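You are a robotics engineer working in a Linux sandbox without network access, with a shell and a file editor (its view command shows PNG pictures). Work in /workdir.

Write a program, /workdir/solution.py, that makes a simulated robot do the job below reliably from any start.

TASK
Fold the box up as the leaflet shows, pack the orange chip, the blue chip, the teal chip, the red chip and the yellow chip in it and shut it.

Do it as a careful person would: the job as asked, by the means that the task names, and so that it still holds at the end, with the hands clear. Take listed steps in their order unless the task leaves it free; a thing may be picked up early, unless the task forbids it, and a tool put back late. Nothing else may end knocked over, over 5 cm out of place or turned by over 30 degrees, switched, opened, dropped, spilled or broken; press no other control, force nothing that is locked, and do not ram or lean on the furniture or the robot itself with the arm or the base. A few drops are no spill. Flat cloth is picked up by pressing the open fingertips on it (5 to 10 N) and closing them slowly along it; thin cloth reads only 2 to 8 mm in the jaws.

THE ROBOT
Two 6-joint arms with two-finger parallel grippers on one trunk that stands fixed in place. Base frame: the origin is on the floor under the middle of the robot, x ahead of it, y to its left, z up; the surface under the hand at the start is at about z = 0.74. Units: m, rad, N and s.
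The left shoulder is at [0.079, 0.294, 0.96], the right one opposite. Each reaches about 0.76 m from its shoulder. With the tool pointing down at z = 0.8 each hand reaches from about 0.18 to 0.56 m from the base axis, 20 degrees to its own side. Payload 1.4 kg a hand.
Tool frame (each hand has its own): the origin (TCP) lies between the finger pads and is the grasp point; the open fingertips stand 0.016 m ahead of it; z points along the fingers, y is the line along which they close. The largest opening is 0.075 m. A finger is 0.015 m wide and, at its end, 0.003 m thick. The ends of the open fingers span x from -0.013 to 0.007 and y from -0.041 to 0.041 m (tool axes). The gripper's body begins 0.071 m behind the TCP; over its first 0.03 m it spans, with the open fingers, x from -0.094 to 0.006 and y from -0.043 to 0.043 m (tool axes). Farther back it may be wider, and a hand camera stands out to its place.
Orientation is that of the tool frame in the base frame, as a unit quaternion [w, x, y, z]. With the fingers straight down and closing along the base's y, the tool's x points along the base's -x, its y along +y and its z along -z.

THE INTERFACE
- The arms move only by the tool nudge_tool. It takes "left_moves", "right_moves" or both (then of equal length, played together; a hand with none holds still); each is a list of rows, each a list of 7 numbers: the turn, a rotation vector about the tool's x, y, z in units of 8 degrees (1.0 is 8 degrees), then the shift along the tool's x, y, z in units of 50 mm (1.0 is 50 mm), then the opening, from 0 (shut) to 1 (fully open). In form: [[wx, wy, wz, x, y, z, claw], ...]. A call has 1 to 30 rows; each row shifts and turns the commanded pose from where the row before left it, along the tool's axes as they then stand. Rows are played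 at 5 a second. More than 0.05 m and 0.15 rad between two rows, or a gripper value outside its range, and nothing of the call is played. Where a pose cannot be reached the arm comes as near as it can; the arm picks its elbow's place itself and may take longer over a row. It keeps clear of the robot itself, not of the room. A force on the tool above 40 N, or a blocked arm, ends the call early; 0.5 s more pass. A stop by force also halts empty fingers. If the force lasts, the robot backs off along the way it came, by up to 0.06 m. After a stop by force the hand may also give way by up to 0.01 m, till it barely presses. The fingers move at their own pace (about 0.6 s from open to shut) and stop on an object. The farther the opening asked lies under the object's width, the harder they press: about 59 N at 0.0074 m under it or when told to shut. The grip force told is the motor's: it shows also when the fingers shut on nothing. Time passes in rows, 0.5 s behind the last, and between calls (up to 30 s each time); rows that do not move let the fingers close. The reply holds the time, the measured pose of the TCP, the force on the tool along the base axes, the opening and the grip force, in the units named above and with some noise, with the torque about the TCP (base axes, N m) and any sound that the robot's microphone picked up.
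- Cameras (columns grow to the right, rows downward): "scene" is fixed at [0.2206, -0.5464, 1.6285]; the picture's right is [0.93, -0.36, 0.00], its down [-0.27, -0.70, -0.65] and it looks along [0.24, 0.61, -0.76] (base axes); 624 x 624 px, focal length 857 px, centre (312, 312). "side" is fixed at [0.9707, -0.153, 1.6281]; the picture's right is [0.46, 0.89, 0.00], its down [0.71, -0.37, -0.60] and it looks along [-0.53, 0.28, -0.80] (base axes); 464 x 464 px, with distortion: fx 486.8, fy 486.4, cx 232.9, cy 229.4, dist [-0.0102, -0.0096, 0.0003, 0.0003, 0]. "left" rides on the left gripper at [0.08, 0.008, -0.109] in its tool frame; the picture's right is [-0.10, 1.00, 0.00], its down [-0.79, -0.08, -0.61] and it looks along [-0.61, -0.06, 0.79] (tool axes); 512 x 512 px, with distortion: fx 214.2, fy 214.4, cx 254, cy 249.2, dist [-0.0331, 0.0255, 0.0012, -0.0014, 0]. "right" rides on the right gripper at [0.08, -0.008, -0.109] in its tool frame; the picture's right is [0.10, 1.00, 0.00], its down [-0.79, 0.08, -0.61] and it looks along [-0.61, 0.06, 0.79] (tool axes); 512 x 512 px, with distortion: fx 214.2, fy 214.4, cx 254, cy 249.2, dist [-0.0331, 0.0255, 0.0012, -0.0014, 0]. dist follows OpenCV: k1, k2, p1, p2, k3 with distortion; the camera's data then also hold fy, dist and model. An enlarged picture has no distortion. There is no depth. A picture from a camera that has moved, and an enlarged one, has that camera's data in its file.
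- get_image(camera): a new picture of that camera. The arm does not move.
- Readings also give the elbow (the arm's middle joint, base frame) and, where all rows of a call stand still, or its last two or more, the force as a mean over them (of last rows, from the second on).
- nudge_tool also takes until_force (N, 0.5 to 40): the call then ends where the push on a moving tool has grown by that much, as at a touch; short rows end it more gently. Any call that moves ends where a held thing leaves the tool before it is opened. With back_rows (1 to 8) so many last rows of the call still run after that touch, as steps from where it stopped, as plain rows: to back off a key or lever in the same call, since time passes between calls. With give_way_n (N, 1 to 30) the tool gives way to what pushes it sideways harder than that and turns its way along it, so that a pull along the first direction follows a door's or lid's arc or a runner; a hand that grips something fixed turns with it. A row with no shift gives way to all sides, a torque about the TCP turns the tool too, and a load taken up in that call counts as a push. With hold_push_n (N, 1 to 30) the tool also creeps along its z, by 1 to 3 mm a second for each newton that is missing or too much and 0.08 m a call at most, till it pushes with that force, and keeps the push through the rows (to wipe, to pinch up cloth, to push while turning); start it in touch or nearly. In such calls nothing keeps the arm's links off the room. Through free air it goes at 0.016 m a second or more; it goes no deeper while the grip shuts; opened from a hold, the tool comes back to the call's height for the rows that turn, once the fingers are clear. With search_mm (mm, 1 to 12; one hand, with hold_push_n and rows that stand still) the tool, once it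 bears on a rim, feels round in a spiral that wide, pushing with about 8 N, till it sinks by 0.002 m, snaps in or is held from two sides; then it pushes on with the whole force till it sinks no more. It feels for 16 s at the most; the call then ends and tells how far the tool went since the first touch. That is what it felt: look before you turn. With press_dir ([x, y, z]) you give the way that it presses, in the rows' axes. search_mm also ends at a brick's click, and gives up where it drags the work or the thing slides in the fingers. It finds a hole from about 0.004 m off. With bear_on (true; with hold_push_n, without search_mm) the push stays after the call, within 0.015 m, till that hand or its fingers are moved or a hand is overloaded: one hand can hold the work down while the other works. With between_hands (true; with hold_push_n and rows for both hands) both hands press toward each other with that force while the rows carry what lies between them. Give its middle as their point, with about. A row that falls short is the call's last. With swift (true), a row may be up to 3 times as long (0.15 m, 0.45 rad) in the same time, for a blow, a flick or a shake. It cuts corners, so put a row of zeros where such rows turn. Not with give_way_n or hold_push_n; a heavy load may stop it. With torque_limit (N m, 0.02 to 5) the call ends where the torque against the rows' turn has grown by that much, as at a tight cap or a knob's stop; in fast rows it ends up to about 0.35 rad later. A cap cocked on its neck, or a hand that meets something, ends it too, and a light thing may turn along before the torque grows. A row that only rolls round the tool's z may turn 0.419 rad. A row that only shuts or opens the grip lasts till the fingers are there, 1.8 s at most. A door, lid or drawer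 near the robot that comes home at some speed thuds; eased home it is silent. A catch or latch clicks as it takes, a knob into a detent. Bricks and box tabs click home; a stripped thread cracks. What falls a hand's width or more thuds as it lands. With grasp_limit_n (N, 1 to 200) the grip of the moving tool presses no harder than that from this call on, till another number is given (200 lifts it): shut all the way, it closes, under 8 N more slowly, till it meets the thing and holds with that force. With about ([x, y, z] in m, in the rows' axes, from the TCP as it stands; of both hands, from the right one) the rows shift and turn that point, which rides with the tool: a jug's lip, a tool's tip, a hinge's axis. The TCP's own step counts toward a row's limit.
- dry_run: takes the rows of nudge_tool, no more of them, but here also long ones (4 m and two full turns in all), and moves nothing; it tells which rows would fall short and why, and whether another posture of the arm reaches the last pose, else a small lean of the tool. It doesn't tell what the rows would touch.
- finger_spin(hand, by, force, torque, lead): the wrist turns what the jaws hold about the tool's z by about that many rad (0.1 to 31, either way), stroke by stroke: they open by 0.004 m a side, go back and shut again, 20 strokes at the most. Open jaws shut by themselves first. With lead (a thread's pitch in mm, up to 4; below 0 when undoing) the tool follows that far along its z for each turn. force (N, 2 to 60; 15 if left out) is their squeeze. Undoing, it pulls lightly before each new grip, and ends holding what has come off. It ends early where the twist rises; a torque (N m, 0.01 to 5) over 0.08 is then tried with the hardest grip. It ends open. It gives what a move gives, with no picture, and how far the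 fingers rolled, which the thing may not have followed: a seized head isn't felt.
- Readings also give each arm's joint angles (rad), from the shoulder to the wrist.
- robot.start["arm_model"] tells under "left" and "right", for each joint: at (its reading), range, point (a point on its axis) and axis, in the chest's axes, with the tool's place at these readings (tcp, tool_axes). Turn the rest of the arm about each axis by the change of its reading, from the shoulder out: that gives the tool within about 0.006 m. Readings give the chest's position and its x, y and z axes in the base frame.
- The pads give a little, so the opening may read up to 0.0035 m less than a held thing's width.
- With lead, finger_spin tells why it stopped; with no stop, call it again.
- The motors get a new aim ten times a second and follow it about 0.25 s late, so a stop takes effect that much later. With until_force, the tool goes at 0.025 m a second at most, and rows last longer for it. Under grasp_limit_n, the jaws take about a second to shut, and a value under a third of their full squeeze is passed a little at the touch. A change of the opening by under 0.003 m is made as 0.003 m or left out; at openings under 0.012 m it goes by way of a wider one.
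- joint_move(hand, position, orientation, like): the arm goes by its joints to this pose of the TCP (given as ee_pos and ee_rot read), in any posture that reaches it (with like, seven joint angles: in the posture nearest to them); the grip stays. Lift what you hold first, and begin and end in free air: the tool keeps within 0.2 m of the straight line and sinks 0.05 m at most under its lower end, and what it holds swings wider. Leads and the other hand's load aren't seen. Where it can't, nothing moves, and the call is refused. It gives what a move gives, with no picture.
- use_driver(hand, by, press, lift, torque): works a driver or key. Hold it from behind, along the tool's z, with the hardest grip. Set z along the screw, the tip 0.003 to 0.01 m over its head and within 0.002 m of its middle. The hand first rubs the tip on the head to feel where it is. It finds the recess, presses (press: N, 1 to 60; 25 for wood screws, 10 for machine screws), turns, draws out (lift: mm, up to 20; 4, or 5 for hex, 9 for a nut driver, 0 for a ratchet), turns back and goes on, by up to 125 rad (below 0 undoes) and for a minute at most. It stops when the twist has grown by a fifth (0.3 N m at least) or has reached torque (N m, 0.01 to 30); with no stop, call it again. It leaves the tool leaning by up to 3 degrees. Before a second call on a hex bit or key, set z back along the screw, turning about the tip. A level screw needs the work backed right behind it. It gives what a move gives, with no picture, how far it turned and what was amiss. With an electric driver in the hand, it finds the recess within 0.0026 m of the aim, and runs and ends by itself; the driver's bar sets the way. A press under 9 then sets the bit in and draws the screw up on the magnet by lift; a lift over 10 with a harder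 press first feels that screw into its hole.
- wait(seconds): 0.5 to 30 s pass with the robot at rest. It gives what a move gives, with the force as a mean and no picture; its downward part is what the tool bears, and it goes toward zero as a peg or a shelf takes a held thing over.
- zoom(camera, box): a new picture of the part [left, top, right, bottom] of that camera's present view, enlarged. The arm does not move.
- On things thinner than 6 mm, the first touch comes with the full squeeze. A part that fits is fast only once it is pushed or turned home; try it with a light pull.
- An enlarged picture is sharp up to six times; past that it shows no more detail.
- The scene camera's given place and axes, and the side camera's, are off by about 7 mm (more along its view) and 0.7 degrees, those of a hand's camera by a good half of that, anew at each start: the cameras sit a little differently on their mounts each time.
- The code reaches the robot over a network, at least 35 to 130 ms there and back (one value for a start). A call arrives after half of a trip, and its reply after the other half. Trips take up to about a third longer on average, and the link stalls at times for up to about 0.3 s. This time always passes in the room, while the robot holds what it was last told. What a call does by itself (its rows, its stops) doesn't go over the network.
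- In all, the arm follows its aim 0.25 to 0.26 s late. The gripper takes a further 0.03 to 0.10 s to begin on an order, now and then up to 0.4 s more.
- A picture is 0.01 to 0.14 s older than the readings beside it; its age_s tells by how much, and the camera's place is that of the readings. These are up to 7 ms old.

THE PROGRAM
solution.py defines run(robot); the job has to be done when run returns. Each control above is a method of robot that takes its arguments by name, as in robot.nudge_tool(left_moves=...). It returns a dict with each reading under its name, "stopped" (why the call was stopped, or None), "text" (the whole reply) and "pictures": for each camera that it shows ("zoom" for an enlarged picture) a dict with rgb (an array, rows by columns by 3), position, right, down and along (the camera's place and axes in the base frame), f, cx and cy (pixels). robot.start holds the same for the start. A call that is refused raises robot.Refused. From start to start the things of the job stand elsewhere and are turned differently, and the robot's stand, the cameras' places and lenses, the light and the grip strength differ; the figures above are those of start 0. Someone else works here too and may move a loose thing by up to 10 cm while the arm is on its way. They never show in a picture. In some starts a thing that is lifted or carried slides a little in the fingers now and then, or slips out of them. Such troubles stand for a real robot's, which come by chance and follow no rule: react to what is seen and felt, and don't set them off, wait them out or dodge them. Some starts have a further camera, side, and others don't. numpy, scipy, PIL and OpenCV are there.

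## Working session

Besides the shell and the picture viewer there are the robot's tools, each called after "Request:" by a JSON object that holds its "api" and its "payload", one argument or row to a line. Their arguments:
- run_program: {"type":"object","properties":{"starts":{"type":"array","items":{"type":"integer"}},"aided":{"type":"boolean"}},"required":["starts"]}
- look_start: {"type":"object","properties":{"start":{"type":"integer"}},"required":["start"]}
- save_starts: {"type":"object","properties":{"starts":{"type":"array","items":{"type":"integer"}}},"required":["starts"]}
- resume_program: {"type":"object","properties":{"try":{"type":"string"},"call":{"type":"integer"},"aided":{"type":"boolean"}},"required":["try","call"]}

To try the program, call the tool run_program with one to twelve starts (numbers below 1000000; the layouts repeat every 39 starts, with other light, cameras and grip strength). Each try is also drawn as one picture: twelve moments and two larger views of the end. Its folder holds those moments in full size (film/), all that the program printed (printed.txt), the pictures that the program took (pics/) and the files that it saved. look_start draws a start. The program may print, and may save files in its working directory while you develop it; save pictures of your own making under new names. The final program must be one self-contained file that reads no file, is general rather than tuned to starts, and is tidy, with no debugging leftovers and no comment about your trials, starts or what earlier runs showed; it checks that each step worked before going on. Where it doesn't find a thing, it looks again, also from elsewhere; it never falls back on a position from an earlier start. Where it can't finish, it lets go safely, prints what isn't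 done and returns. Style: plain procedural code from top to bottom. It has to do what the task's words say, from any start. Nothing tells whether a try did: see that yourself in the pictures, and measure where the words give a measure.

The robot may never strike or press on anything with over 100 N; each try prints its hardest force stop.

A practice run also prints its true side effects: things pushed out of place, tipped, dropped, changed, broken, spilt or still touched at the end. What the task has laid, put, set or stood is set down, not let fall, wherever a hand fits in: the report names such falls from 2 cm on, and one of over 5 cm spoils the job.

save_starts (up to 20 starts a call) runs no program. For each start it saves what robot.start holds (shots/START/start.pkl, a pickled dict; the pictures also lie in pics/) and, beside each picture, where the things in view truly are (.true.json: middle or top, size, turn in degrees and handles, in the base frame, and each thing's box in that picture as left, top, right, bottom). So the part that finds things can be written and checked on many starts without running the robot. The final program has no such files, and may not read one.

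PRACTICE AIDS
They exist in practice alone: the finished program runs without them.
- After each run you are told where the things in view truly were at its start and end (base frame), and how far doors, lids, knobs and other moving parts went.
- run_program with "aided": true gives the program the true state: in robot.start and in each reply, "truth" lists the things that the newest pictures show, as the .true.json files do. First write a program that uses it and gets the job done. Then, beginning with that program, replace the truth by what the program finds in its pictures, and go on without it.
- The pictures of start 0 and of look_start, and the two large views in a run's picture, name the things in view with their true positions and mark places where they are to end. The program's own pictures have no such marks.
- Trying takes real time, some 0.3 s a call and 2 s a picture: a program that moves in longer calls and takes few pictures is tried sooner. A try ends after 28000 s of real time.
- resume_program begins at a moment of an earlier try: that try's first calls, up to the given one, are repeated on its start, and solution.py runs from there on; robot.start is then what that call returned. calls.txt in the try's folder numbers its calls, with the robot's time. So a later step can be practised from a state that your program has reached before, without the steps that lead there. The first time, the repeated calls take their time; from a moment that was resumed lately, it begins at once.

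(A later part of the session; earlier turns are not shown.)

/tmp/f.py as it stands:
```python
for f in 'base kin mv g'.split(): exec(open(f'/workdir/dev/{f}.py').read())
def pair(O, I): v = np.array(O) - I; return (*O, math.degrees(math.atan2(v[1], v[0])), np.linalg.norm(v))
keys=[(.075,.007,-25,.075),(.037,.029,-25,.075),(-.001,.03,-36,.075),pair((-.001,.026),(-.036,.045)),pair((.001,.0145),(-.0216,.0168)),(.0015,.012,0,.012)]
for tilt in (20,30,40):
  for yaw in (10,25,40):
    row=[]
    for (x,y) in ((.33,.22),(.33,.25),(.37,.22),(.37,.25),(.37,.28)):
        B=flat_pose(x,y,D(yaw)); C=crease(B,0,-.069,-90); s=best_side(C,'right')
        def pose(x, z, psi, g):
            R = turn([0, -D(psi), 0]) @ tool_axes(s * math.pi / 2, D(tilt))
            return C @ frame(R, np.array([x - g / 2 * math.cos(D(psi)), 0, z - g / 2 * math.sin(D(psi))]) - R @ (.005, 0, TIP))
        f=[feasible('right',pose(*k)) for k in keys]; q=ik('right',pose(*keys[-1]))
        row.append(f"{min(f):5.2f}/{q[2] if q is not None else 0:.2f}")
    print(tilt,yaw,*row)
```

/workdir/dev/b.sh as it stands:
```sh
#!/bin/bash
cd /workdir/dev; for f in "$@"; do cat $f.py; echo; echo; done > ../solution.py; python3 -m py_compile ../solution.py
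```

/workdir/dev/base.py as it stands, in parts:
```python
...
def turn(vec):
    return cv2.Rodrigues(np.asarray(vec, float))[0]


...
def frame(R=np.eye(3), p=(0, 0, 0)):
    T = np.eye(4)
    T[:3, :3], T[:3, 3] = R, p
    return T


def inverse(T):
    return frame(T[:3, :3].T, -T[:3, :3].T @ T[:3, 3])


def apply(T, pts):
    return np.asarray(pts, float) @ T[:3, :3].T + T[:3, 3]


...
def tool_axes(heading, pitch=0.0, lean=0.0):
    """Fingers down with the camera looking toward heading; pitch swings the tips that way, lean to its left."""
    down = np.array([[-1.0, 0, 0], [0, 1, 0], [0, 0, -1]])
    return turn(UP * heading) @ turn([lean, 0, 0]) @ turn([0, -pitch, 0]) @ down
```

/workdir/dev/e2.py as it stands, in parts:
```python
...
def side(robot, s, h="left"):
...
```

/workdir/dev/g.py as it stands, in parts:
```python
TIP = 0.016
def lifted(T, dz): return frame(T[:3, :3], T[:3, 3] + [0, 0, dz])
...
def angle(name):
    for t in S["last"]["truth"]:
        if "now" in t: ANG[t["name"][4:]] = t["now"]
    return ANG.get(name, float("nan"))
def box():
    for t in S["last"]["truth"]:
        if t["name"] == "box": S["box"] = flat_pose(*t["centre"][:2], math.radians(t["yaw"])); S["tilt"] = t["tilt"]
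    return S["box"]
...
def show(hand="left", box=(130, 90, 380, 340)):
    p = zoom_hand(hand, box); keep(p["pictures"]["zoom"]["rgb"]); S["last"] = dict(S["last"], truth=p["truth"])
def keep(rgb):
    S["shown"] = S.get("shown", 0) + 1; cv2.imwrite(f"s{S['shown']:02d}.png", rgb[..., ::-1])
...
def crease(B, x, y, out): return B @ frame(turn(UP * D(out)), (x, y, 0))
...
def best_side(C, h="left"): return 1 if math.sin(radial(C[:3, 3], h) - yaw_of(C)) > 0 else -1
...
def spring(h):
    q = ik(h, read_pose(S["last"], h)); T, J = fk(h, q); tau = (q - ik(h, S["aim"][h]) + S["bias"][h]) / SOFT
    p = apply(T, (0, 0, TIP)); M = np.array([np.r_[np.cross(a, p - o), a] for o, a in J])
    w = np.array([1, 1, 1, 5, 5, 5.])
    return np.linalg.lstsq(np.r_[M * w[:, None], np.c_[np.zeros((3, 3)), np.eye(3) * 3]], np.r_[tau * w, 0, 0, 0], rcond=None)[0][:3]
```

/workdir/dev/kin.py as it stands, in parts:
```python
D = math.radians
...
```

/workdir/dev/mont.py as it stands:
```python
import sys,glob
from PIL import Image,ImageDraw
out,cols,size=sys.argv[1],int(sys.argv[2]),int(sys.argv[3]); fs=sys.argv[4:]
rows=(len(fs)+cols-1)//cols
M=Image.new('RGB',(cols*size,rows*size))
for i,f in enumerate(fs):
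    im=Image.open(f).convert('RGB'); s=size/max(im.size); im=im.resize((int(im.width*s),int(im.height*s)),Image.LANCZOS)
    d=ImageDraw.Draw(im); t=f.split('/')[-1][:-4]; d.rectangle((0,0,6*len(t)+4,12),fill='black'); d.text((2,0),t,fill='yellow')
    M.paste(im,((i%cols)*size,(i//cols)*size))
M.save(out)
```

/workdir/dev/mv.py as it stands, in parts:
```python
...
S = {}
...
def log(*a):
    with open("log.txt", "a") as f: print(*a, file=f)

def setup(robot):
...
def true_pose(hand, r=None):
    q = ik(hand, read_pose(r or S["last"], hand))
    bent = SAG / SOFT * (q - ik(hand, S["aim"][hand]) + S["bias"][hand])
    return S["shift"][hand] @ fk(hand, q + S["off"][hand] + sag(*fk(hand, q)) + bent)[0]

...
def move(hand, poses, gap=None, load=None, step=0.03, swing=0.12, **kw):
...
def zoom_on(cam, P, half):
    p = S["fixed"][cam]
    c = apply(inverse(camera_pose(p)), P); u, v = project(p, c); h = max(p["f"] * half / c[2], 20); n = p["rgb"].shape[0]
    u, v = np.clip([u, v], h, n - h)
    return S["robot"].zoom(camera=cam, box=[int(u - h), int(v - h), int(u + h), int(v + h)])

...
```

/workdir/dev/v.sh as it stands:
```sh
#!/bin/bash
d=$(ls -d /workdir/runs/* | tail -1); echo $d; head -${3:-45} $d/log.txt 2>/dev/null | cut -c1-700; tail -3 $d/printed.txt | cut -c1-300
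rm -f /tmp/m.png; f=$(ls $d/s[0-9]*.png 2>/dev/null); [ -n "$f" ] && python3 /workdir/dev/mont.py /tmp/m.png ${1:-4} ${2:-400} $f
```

Request:
{"api": "resume_program", "payload": {
  "try": "runs/051_start12",
  "call": 276,
  "aided": true
}}

```text
start 12: the program ran to its end; ended at 623 s after 55 calls; force stops 0; side effects: none; picture: runs/056_start12/film.png
truly, at the start (base frame, m): box middle [0.392, 0.09, 0.741], turned 3.0 degrees; orange chip middle [0.257, -0.189, 0.757], turned -89.0 degrees; box inside top [0.392, 0.092, 0.743], turned 3.0 degrees; blue chip middle [0.297, -0.281, 0.757], turned -94.0 degrees; teal chip middle [0.345, -0.193, 0.757], turned -92.0 degrees; red chip middle [0.385, -0.284, 0.757], turned -88.0 degrees; yellow chip middle [0.433, -0.196, 0.757], turned -95.0 degrees; chip board middle [0.343, -0.238, 0.744], turned -92.0 degrees; box left front ear middle [0.278, -0.011, 0.741], turned to -0.0 degrees (shut 90.0, open 0.0); box left side middle [0.273, 0.083, 0.741], turned to 0.0 degrees (shut 90.0, open 0.0); box front wall middle [0.397, -0.002, 0.741], turned to -0.0 degrees (shut 90.0, open 0.0); box wall top middle [0.398, -0.028, 0.741], turned to -0.0 degrees (shut 90.0, open 0.0); box inner wall middle [0.4, -0.053, 0.741], turned to 0.0 degrees (shut 90.0, open 0.0); box left back ear middle [0.268, 0.174, 0.741], turned to 0.0 degrees (shut 90.0, open 0.0); yellow cloth middle [0.461, -0.409, 0.757], its own corners [[0.449, -0.427, 0.754], [0.337, -0.405, 0.749], [0.501, -0.349, 0.741], [0.576, -0.455, 0.741]], 28% lying open; box back wall middle [0.386, 0.182, 0.741], turned to -0.0 degrees (shut 90.0, open 0.0)
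truly, at the end (base frame, m): box middle [0.35, 0.219, 0.742], turned 21.0 degrees; orange chip middle [0.257, -0.189, 0.757], turned -89.0 degrees; box inside top [0.35, 0.221, 0.743], turned 21.0 degrees; blue chip middle [0.297, -0.281, 0.757], turned -94.0 degrees; teal chip middle [0.345, -0.193, 0.757], turned -92.0 degrees; red chip middle [0.385, -0.284, 0.757], turned -88.0 degrees; yellow chip middle [0.433, -0.196, 0.757], turned -95.0 degrees; box inner wall middle [0.376, 0.151, 0.791], turned to 33.8 degrees (shut 90.0, open 0.0); box wall top middle [0.384, 0.13, 0.78], turned to 72.5 degrees (shut 90.0, open 0.0); box front wall middle [0.38, 0.142, 0.759], turned to 51.1 degrees (shut 90.0, open 0.0); box left front ear middle [0.308, 0.131, 0.768], turned to 86.6 degrees (shut 90.0, open 0.0); box right front ear middle [0.442, 0.18, 0.768], turned to 81.3 degrees (shut 90.0, open 0.0); box left back ear middle [0.257, 0.255, 0.767], turned to 87.3 degrees (shut 90.0, open 0.0); box right back ear middle [0.395, 0.31, 0.767], turned to 83.3 degrees (shut 90.0, open 0.0); box left side middle [0.257, 0.184, 0.764], turned to 81.8 degrees (shut 90.0, open 0.0); box back wall middle [0.317, 0.305, 0.742], turned to -0.0 degrees (shut 90.0, open 0.0)
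truly, parts that move: box left front ear turns from 90 (shut) to 0 (open) degrees: -0 at the start, -0 to 95.5 on the way, 86.6 at the end; box left side turns from 90 (shut) to 0 (open) degrees: 0 at the start, 0 to 91.8 on the way, 81.8 at the end; box front wall turns from 90 (shut) to 0 (open) degrees: -0 at the start, -0 to 88.9 on the way, 51.1 at the end; box wall top turns from 90 (shut) to 0 (open) degrees: -0 at the start, -0 to 98 on the way, 72.5 at the end; box inner wall turns from 90 (shut) to 0 (open) degrees: 0 at the start, 0 to 64.2 on the way, 33.8 at the end; box left back ear turns from 90 (shut) to 0 (open) degrees: 0 at the start, 0 to 87.4 on the way, 87.3 at the end; box back wall turns from 90 (shut) to 0 (open) degrees: -0 at the start, -0.1 to 0.6 on the way, -0 at the end; box right side turns from 90 (shut) to 0 (open) degrees: 79.1 at the start, 79.1 to 79.1 on the way, 79.1 at the end
```

```bash
cd /workdir/dev; ./v.sh 4 330 | tail -18
```

```text
close [ 7. 29.] O [ 3. 33.] I [-25.  79.] F [ 1. -3.] 83 66 1 93 99 81 0.8
close [ 7. 29.] O [ 2. 34.] I [-23.  74.] F [-0. -2.] 85 65 1 96 101 81 0.8
press [ 7. 29.] O [ 2. 28.] I [-26.  64.] F [-1. -3.] 84 67 1 93 98 82 0.2
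press [ 8. 29.] O [ 3. 27.] I [-28.  55.] F [-4. -4.] 83 80 3 95 100 85 1.2
press [ 8. 29.] O [ 6. 27.] I [-29.  51.] F [-4. -3.] 83 88 4 95 99 87 0.9
press [ 8. 29.] O [ 9. 28.] I [-26.  46.] F [-2.  1.] 79 97 5 91 93 90 0.4
210 [ 7. 27.] O [ 7. 30.] I [-26.  44.] F [1. 6.] 80 96 8 91 93 90 0.1
210 [ 7. 25.] O [ 4. 31.] I [-28.  42.] F [ 2. 10.] 81 91 19 93 94 91 2.5
210 [ 6. 23.] O [ 4. 29.] I [-27.  37.] F [ 3. 13.] 84 88 29 95 96 92 7.0
   > stopped in row 3 (right hand): the held thing left the tool; the commanded pose is now the measured one
240 [ 5. 21.] O [ 3. 16.] I [-25.  21.] F [-2.  3.] 88 98 44 90 90 90 3.4
   > stopped in row 2 (right hand): the held thing left the tool; the commanded pose is now the measured one
240 [ 5. 18.] O [ 4. 16.] I [-21.  20.] F [-2.  2.] 88 98 52 90 90 90 2.1
240 [ 4. 16.] O [ 4. 16.] I [-18.  18.] F [-3.  1.] 88 98 57 90 90 90 2.0
270 [ 3. 14.] O [ 3. 16.] I [-17.  17.] F [-2.  2.] 89 97 61 90 90 90 19.6
270 [ 2. 12.] O [-1. 18.] I [-20.  19.] F [-2.  4.] 89 96 63 90 90 90 50.3
squeeze 616.3s err [1.2 6.3 5.6] [ 2. -0. -0.] F [ 1.  1. 11.] gap 19.1 32.5  frontwall=89 innerwall=64 Lfrontear=90 Lside=90 Rfrontear=90 walltop=95 box [0.343, 0.237, 0.741] 21 tilt 0
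free 619.9s err [  6.7 -15.1 -10.2] [-5. -3. -0.] F [-1. -1. -2.] gap 50.2 0.0  frontwall=51 innerwall=34 Lfrontear=87 Lside=82 Rfrontear=81 walltop=72 box [0.35, 0.219, 0.742] 21 tilt 0
```

View /tmp/m.png

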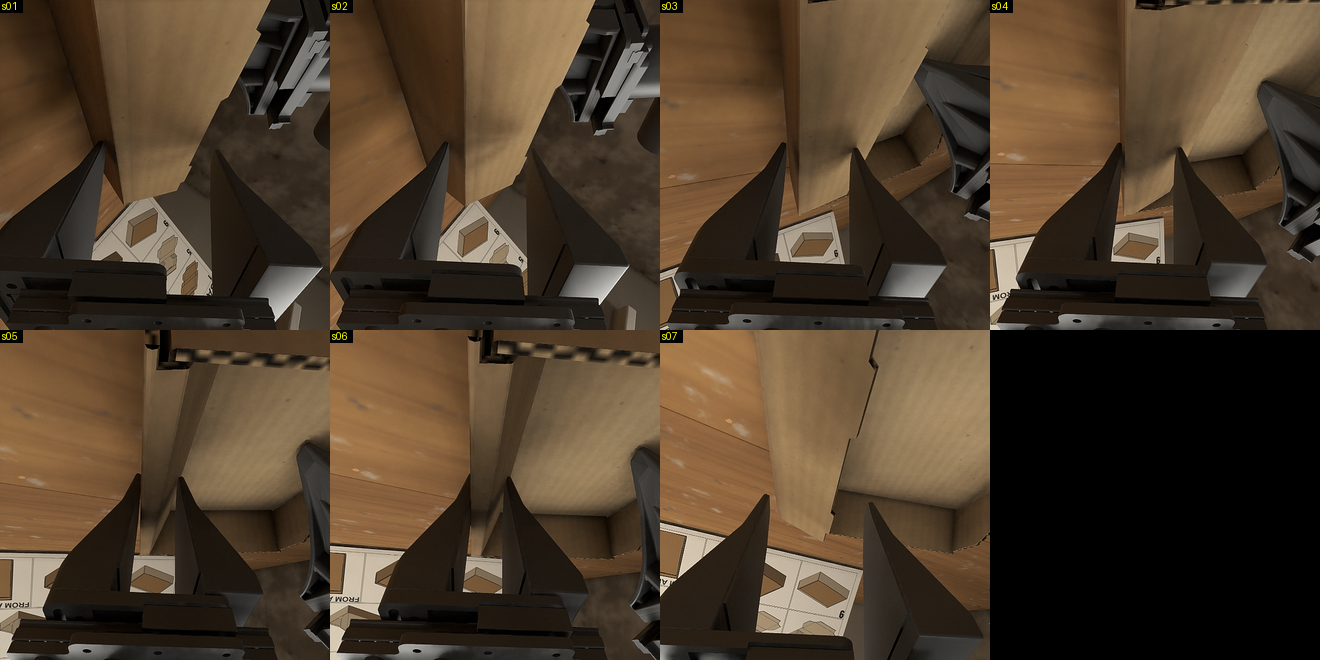

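```bash
cd /workdir; python3 - <<'E'
import json,glob
for f in sorted(glob.glob('shots/12/pics/*side.true.json'))+sorted(glob.glob('shots/12/pics/*left.true.json')):
    d=json.load(open(f)); d=d if isinstance(d,list) else d.get('things',d)
    for t in d:
        if any(k in t['name'] for k in('inner','wall top','front wall')): print(json.dumps(t)[:420])
    break
E
grep -n "" runs/056_start12/calls.txt | sed -n 315,331p | cut -d: -f2 | tr '\n' ';'; ls runs/056_start12/pics | tail -8
```

```text
{"name": "box front wall", "centre": [0.397, -0.002, 0.741], "moves": "turns", "axis": [-1.0, -0.06, 0.0], "pivot": [0.396, 0.021, 0.741], "now": -0.0, "shut_open": [90.0, 0.0], "box": [202, 199, 236, 238]}
{"name": "box wall top", "centre": [0.398, -0.028, 0.741], "moves": "turns", "axis": [-1.0, -0.06, 0.0], "pivot": [0.398, -0.024, 0.741], "now": -0.0, "shut_open": [90.0, 0.0], "box": [215, 198, 235, 219]}
{"name": "box inner wall", "centre": [0.4, -0.053, 0.741], "handles": [[0.401, -0.067, 0.741]], "moves": "turns", "axis": [-1.0, -0.06, 0.0], "pivot": [0.399, -0.031, 0.741], "now": 0.0, "shut_open": [90.0, 0.0], "box": [216, 189, 240, 215]}
315 606.6 s nudge_tool;316 607.4 s nudge_tool;317 609.0 s nudge_tool;318 610.2 s nudge_tool;319 612.2 s nudge_tool;320 612.4 s zoom;321 613.7 s nudge_tool;322 614.9 s nudge_tool;323 615.0 s zoom;324 616.3 s nudge_tool;325 617.6 s nudge_tool;326 618.9 s nudge_tool;327 619.9 s nudge_tool;328 620.0 s zoom;329 621.1 s nudge_tool;330 622.5 s nudge_tool;331 623.3 s nudge_tool;355_zoom.json
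355_zoom.png
362_zoom.json
362_zoom.png
365_zoom.json
365_zoom.png
370_zoom.json
370_zoom.png
```

```bash
cd /workdir/dev; cat > e6.py <<'E'
def run(robot):
    setup(robot); B = box(); h = "right"; C = crease(B, 0, -.069, -90); s = best_side(C, h)
    def pose(x, z, psi, g, *_):
        R = turn([0, -D(psi), 0]) @ tool_axes(s * math.pi / 2, D(30))
        return C @ frame(R, np.array([x - g / 2 * math.cos(D(psi)), 0, z - g / 2 * math.sin(D(psi))]) - R @ (.005, 0, TIP))
    def rep(tag):
        T = inverse(C) @ true_pose(h); g = S["last"][h + "_finger_gap"]
        log(tag, "O", (apply(T, (.005, -s * g / 2, TIP))[::2] * 1000).round(), "I", (apply(T, (.005, s * g / 2, TIP))[::2] * 1000).round(), "F", (C[:3, :3].T @ spring(h))[::2].round(), *[angle(n) for n in ("front wall", "wall top", "inner wall", "left front ear", "right front ear", "left side")], S["last"][h + "_grip_force"])
    move("left", lifted(true_pose("left"), -.012))
    rep("0"); show("left", (40, 40, 470, 470))
    move(h, [pose(.002, .016, -3, .02)] * 3, 0, grasp_limit_n=10); rep("a"); show("left", (40, 40, 470, 470))
    for cam in ("side", "scene"): keep(zoom_on(cam, C[:3, 3], .11)["pictures"]["zoom"]["rgb"])
    for psi in (-7, -11, -15):
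        move(h, [pose(.002, .016, psi, S["last"][h + "_finger_gap"])] * 3, 0, grasp_limit_n=10); rep(psi)
E
./b.sh base kin mv g e6
```

```text
(no output)
```

Request:
{"api": "resume_program", "payload": {
  "try": "runs/056_start12",
  "call": 320,
  "aided": true
}}

```text
start 12: the program ran to its end; ended at 621 s after 11 calls; force stops 0; side effects: sample box is still touched; sample box front is still touched; sample box inner is still touched; picture: runs/057_start12/film.png
truly, at the start (base frame, m): box middle [0.392, 0.09, 0.741], turned 3.0 degrees; orange chip middle [0.257, -0.189, 0.757], turned -89.0 degrees; box inside top [0.392, 0.092, 0.743], turned 3.0 degrees; blue chip middle [0.297, -0.281, 0.757], turned -94.0 degrees; teal chip middle [0.345, -0.193, 0.757], turned -92.0 degrees; red chip middle [0.385, -0.284, 0.757], turned -88.0 degrees; yellow chip middle [0.433, -0.196, 0.757], turned -95.0 degrees; chip board middle [0.343, -0.238, 0.744], turned -92.0 degrees; box left front ear middle [0.278, -0.011, 0.741], turned to -0.0 degrees (shut 90.0, open 0.0); box left side middle [0.273, 0.083, 0.741], turned to 0.0 degrees (shut 90.0, open 0.0); box front wall middle [0.397, -0.002, 0.741], turned to -0.0 degrees (shut 90.0, open 0.0); box wall top middle [0.398, -0.028, 0.741], turned to -0.0 degrees (shut 90.0, open 0.0); box inner wall middle [0.4, -0.053, 0.741], turned to 0.0 degrees (shut 90.0, open 0.0); box left back ear middle [0.268, 0.174, 0.741], turned to 0.0 degrees (shut 90.0, open 0.0); yellow cloth middle [0.461, -0.409, 0.757], its own corners [[0.449, -0.427, 0.754], [0.337, -0.405, 0.749], [0.501, -0.349, 0.741], [0.576, -0.455, 0.741]], 28% lying open; box back wall middle [0.386, 0.182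, 0.741], turned to -0.0 degrees (shut 90.0, open 0.0)
truly, at the end (base frame, m): box middle [0.346, 0.228, 0.741], turned 21.0 degrees; orange chip middle [0.257, -0.189, 0.757], turned -89.0 degrees; box inside top [0.346, 0.23, 0.743], turned 21.0 degrees; blue chip middle [0.297, -0.281, 0.757], turned -94.0 degrees; teal chip middle [0.345, -0.193, 0.757], turned -92.0 degrees; red chip middle [0.385, -0.284, 0.757], turned -88.0 degrees; yellow chip middle [0.433, -0.196, 0.757], turned -95.0 degrees; box wall top middle [0.37, 0.166, 0.786], turned to 97.5 degrees (shut 90.0, open 0.0); box front wall middle [0.372, 0.163, 0.764], turned to 88.6 degrees (shut 90.0, open 0.0); box inner wall middle [0.366, 0.177, 0.765], turned to 60.5 degrees (shut 90.0, open 0.0); box back wall middle [0.313, 0.314, 0.741], turned to 0.1 degrees (shut 90.0, open 0.0); box left front ear middle [0.307, 0.142, 0.764], turned to 89.5 degrees (shut 90.0, open 0.0); box left back ear middle [0.256, 0.265, 0.764], turned to 87.3 degrees (shut 90.0, open 0.0); box right front ear middle [0.433, 0.192, 0.764], turned to 89.5 degrees (shut 90.0, open 0.0); box left side middle [0.256, 0.193, 0.764], turned to 90.0 degrees (shut 90.0, open 0.0); box right back ear middle [0.387, 0.318, 0.764], turned to 83.3 degrees (shut 90.0, open 0.0)
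truly, parts that move: box left front ear turns from 90 (shut) to 0 (open) degrees: -0 at the start, -0 to 95.5 on the way, 89.5 at the end; box left side turns from 90 (shut) to 0 (open) degrees: 0 at the start, 0 to 91.8 on the way, 90 at the end; box front wall turns from 90 (shut) to 0 (open) degrees: -0 at the start, -0 to 88.6 on the way, 88.6 at the end; box wall top turns from 90 (shut) to 0 (open) degrees: -0 at the start, -0 to 98 on the way, 97.5 at the end; box inner wall turns from 90 (shut) to 0 (open) degrees: 0 at the start, 0 to 60.5 on the way, 60.5 at the end; box left back ear turns from 90 (shut) to 0 (open) degrees: 0 at the start, 0 to 87.4 on the way, 87.3 at the end; box back wall turns from 90 (shut) to 0 (open) degrees: -0 at the start, -0.1 to 0.1 on the way, 0.1 at the end; box right side turns from 90 (shut) to 0 (open) degrees: 79.1 at the start, 79.1 to 79.1 on the way, 79.1 at the end
```

```bash
cd /workdir/dev; ./v.sh 4 400 | tail -18
```

```text
/workdir/runs/057_start12
0 O [ 7. 16.] I [-16.  17.] F [1. 1.] 88.5 97.6 57.6 89.5 89.5 90.0 2.4
a O [ 7. 17.] I [-13.  17.] F [2. 1.] 88.6 97.6 60.3 89.5 89.5 90.0 7.4
-7 O [ 9. 17.] I [-11.  18.] F [2. 1.] 88.6 97.5 60.4 89.5 89.5 90.0 8.2
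-11 O [ 9. 16.] I [-11.  19.] F [1. 0.] 88.6 97.5 60.4 89.5 89.5 90.0 7.2
-15 O [ 9. 15.] I [-10.  20.] F [1. 1.] 88.6 97.5 60.5 89.5 89.5 90.0 5.5
```

View /tmp/m.png

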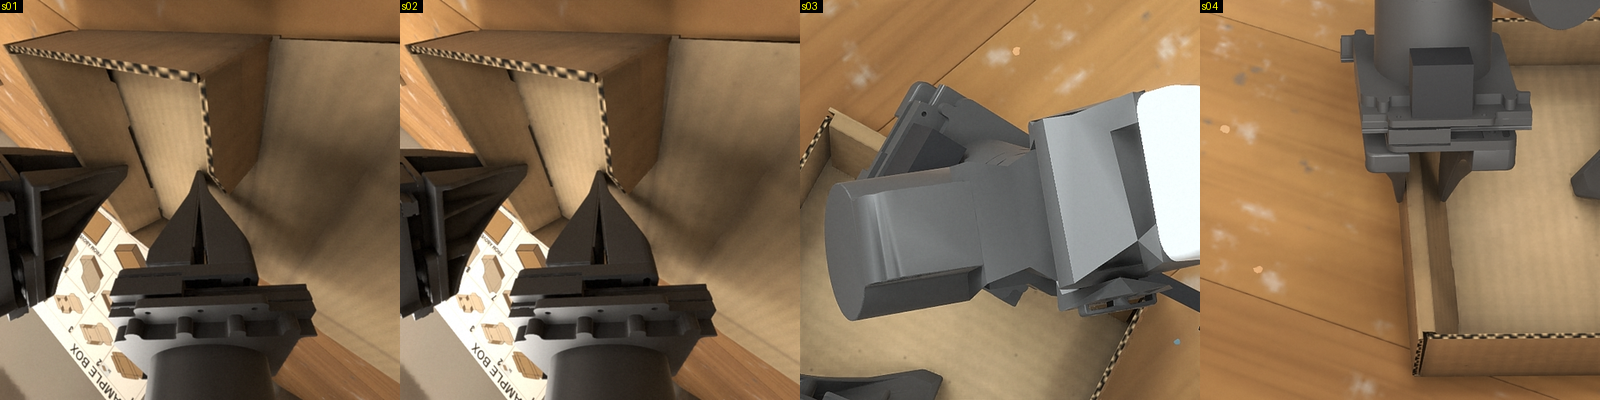

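```bash
cd /workdir/dev; python3 - <<'E'
s=open('e6.py').read()
s=s[:s.index('    rep("0")')]+'''    g = .022
    move(h, [pose(.004, .009, 3, g)] * 3, g); rep("low")
    for psi in (3, -2, -7, -12, 2, -4, -10):
        move(h, [pose(.003, .009, psi, S["last"][h + "_finger_gap"])] * 3, 0, grasp_limit_n=40); rep(psi); log(S["last"]["left_finger_gap"], S["last"]["right_finger_gap"], [l for l in S["last"]["text"].split("\\n") if "click" in l])
    show("left", (40, 40, 470, 470))
    move(h, [pose(.003, .009, 0, .012)] * 3, .03, grasp_limit_n=200); rep("open"); show("left", (40, 40, 470, 470))
'''
open('e6.py','w').write(s)
E
./b.sh base kin mv g e6
```

```text
(no output)
```

Request:
{"api": "resume_program", "payload": {
  "try": "runs/056_start12",
  "call": 320,
  "aided": true
}}

```text
start 12: the program ran to its end; ended at 629 s after 14 calls; force stops 0; side effects: sample box is still touched; picture: runs/058_start12/film.png
truly, at the start (base frame, m): box middle [0.392, 0.09, 0.741], turned 3.0 degrees; orange chip middle [0.257, -0.189, 0.757], turned -89.0 degrees; box inside top [0.392, 0.092, 0.743], turned 3.0 degrees; blue chip middle [0.297, -0.281, 0.757], turned -94.0 degrees; teal chip middle [0.345, -0.193, 0.757], turned -92.0 degrees; red chip middle [0.385, -0.284, 0.757], turned -88.0 degrees; yellow chip middle [0.433, -0.196, 0.757], turned -95.0 degrees; chip board middle [0.343, -0.238, 0.744], turned -92.0 degrees; box left front ear middle [0.278, -0.011, 0.741], turned to -0.0 degrees (shut 90.0, open 0.0); box left side middle [0.273, 0.083, 0.741], turned to 0.0 degrees (shut 90.0, open 0.0); box front wall middle [0.397, -0.002, 0.741], turned to -0.0 degrees (shut 90.0, open 0.0); box wall top middle [0.398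, -0.028, 0.741], turned to -0.0 degrees (shut 90.0, open 0.0); box inner wall middle [0.4, -0.053, 0.741], turned to 0.0 degrees (shut 90.0, open 0.0); box left back ear middle [0.268, 0.174, 0.741], turned to 0.0 degrees (shut 90.0, open 0.0); yellow cloth middle [0.461, -0.409, 0.757], its own corners [[0.449, -0.427, 0.754], [0.337, -0.405, 0.749], [0.501, -0.349, 0.741], [0.576, -0.455, 0.741]], 28% lying open; box back wall middle [0.386, 0.182, 0.741], turned to -0.0 degrees (shut 90.0, open 0.0)
truly, at the end (base frame, m): box middle [0.348, 0.226, 0.741], turned 21.0 degrees; orange chip middle [0.257, -0.189, 0.757], turned -89.0 degrees; box inside top [0.348, 0.228, 0.743], turned 21.0 degrees; blue chip middle [0.297, -0.281, 0.757], turned -94.0 degrees; teal chip middle [0.345, -0.193, 0.757], turned -92.0 degrees; red chip middle [0.385, -0.284, 0.757], turned -88.0 degrees; yellow chip middle [0.433, -0.196, 0.757], turned -95.0 degrees; box inner wall middle [0.37, 0.168, 0.767], turned to 108.6 degrees (shut 90.0, open 0.0); box front wall middle [0.373, 0.162, 0.764], turned to 89.7 degrees (shut 90.0, open 0.0); box wall top middle [0.372, 0.165, 0.788], turned to 69.7 degrees (shut 90.0, open 0.0); box back wall middle [0.315, 0.312, 0.741], turned to 0.1 degrees (shut 90.0, open 0.0); box left front ear middle [0.307, 0.14, 0.765], turned to 89.6 degrees (shut 90.0, open 0.0); box left back ear middle [0.257, 0.263, 0.765], turned to 87.3 degrees (shut 90.0, open 0.0); box left side middle [0.257, 0.192, 0.764], turned to 88.3 degrees (shut 90.0, open 0.0); box right back ear middle [0.391, 0.316, 0.765], turned to 83.3 degrees (shut 90.0, open 0.0); box right side middle [0.439, 0.261, 0.764], turned to 88.3 degrees (shut 90.0, open 0.0)
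truly, parts that move: box left front ear turns from 90 (shut) to 0 (open) degrees: -0 at the start, -0 to 92.3 on the way, 89.6 at the end; box left side turns from 90 (shut) to 0 (open) degrees: 0 at the start, 0 to 90 on the way, 88.3 at the end; box front wall turns from 90 (shut) to 0 (open) degrees: -0 at the start, -0 to 90.7 on the way, 89.7 at the end; box wall top turns from 90 (shut) to 0 (open) degrees: -0 at the start, -0 to 97.7 on the way, 69.7 at the end; box inner wall turns from 90 (shut) to 0 (open) degrees: 0 at the start, 0 to 109.4 on the way, 108.6 at the end; box left back ear turns from 90 (shut) to 0 (open) degrees: 0 at the start, 0 to 87.3 on the way, 87.3 at the end; box back wall turns from 90 (shut) to 0 (open) degrees: -0 at the start, -0.5 to 0.2 on the way, 0.1 at the end; box right back ear turns from 90 (shut) to 0 (open) degrees: 83.3 at the start, 83.3 to 83.3 on the way, 83.3 at the end
```

```bash
cd /workdir/dev; ./v.sh 4 400 | tail -18
```

```text
/workdir/runs/058_start12
low O [ 9. 15.] I [-15.  14.] F [2. 6.] 88.9 97.4 60.3 89.5 nan 90.0 8.3
3 O [ 7. 16.] I [-14.  15.] F [3. 6.] 90.7 85.0 75.8 92.3 nan 89.4 35.2
0.0 0.0202 []
-2 O [ 6. 16.] I [-7. 16.] F [3. 5.] 90.6 72.0 97.8 91.2 nan 88.3 30.5
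0.0 0.0139 []
-7 O [10. 16.] I [-0. 16.] F [3. 6.] 89.6 70.0 107.6 89.6 nan 88.2 38.8
0.0 0.0099 []
-12 O [12. 15.] I [ 1. 17.] F [3. 6.] 89.5 68.8 107.3 89.6 nan 88.2 46.5
0.0 0.0113 []
2 O [ 9. 15.] I [ 0. 14.] F [4. 7.] 90.6 70.8 109.3 90.0 nan 88.3 35.8
0.0 0.009 []
-4 O [11. 15.] I [ 3. 15.] F [3. 5.] 89.9 70.7 109.4 89.6 nan 88.3 36.6
0.0 0.0086 []
-10 O [14. 14.] I [ 3. 15.] F [3. 5.] 89.7 69.5 109.0 89.6 nan 88.3 45.4
0.0 0.0105 []
open O [11. 12.] I [-19.  13.] F [0. 2.] 89.7 69.7 108.6 89.6 nan 88.3 0.0
```

```bash
cd /workdir; ls; ls dev; wc -l dev/*.py
```

```text
__pycache__
dev
pics
runs
shots
solution.py
start0
b.sh
base.py
cal12.pkl
cal37.pkl
dbg.py
e1.py
e2.py
e3.py
e4.py
e5.py
e6.py
g.py
g3.py
h.py
kin.py
mkcal.py
mont.py
mv.py
mv0.py
mv3.py
mv_old.py
see.py
v.sh
  127 dev/base.py
   14 dev/dbg.py
   17 dev/e1.py
   45 dev/e2.py
   20 dev/e3.py
    5 dev/e4.py
   10 dev/e5.py
   15 dev/e6.py
  180 dev/g.py
   72 dev/g3.py
   49 dev/h.py
   35 dev/kin.py
   23 dev/mkcal.py
   10 dev/mont.py
  120 dev/mv.py
   53 dev/mv0.py
  109 dev/mv3.py
  116 dev/mv_old.py
  102 dev/see.py
 1122 total
```

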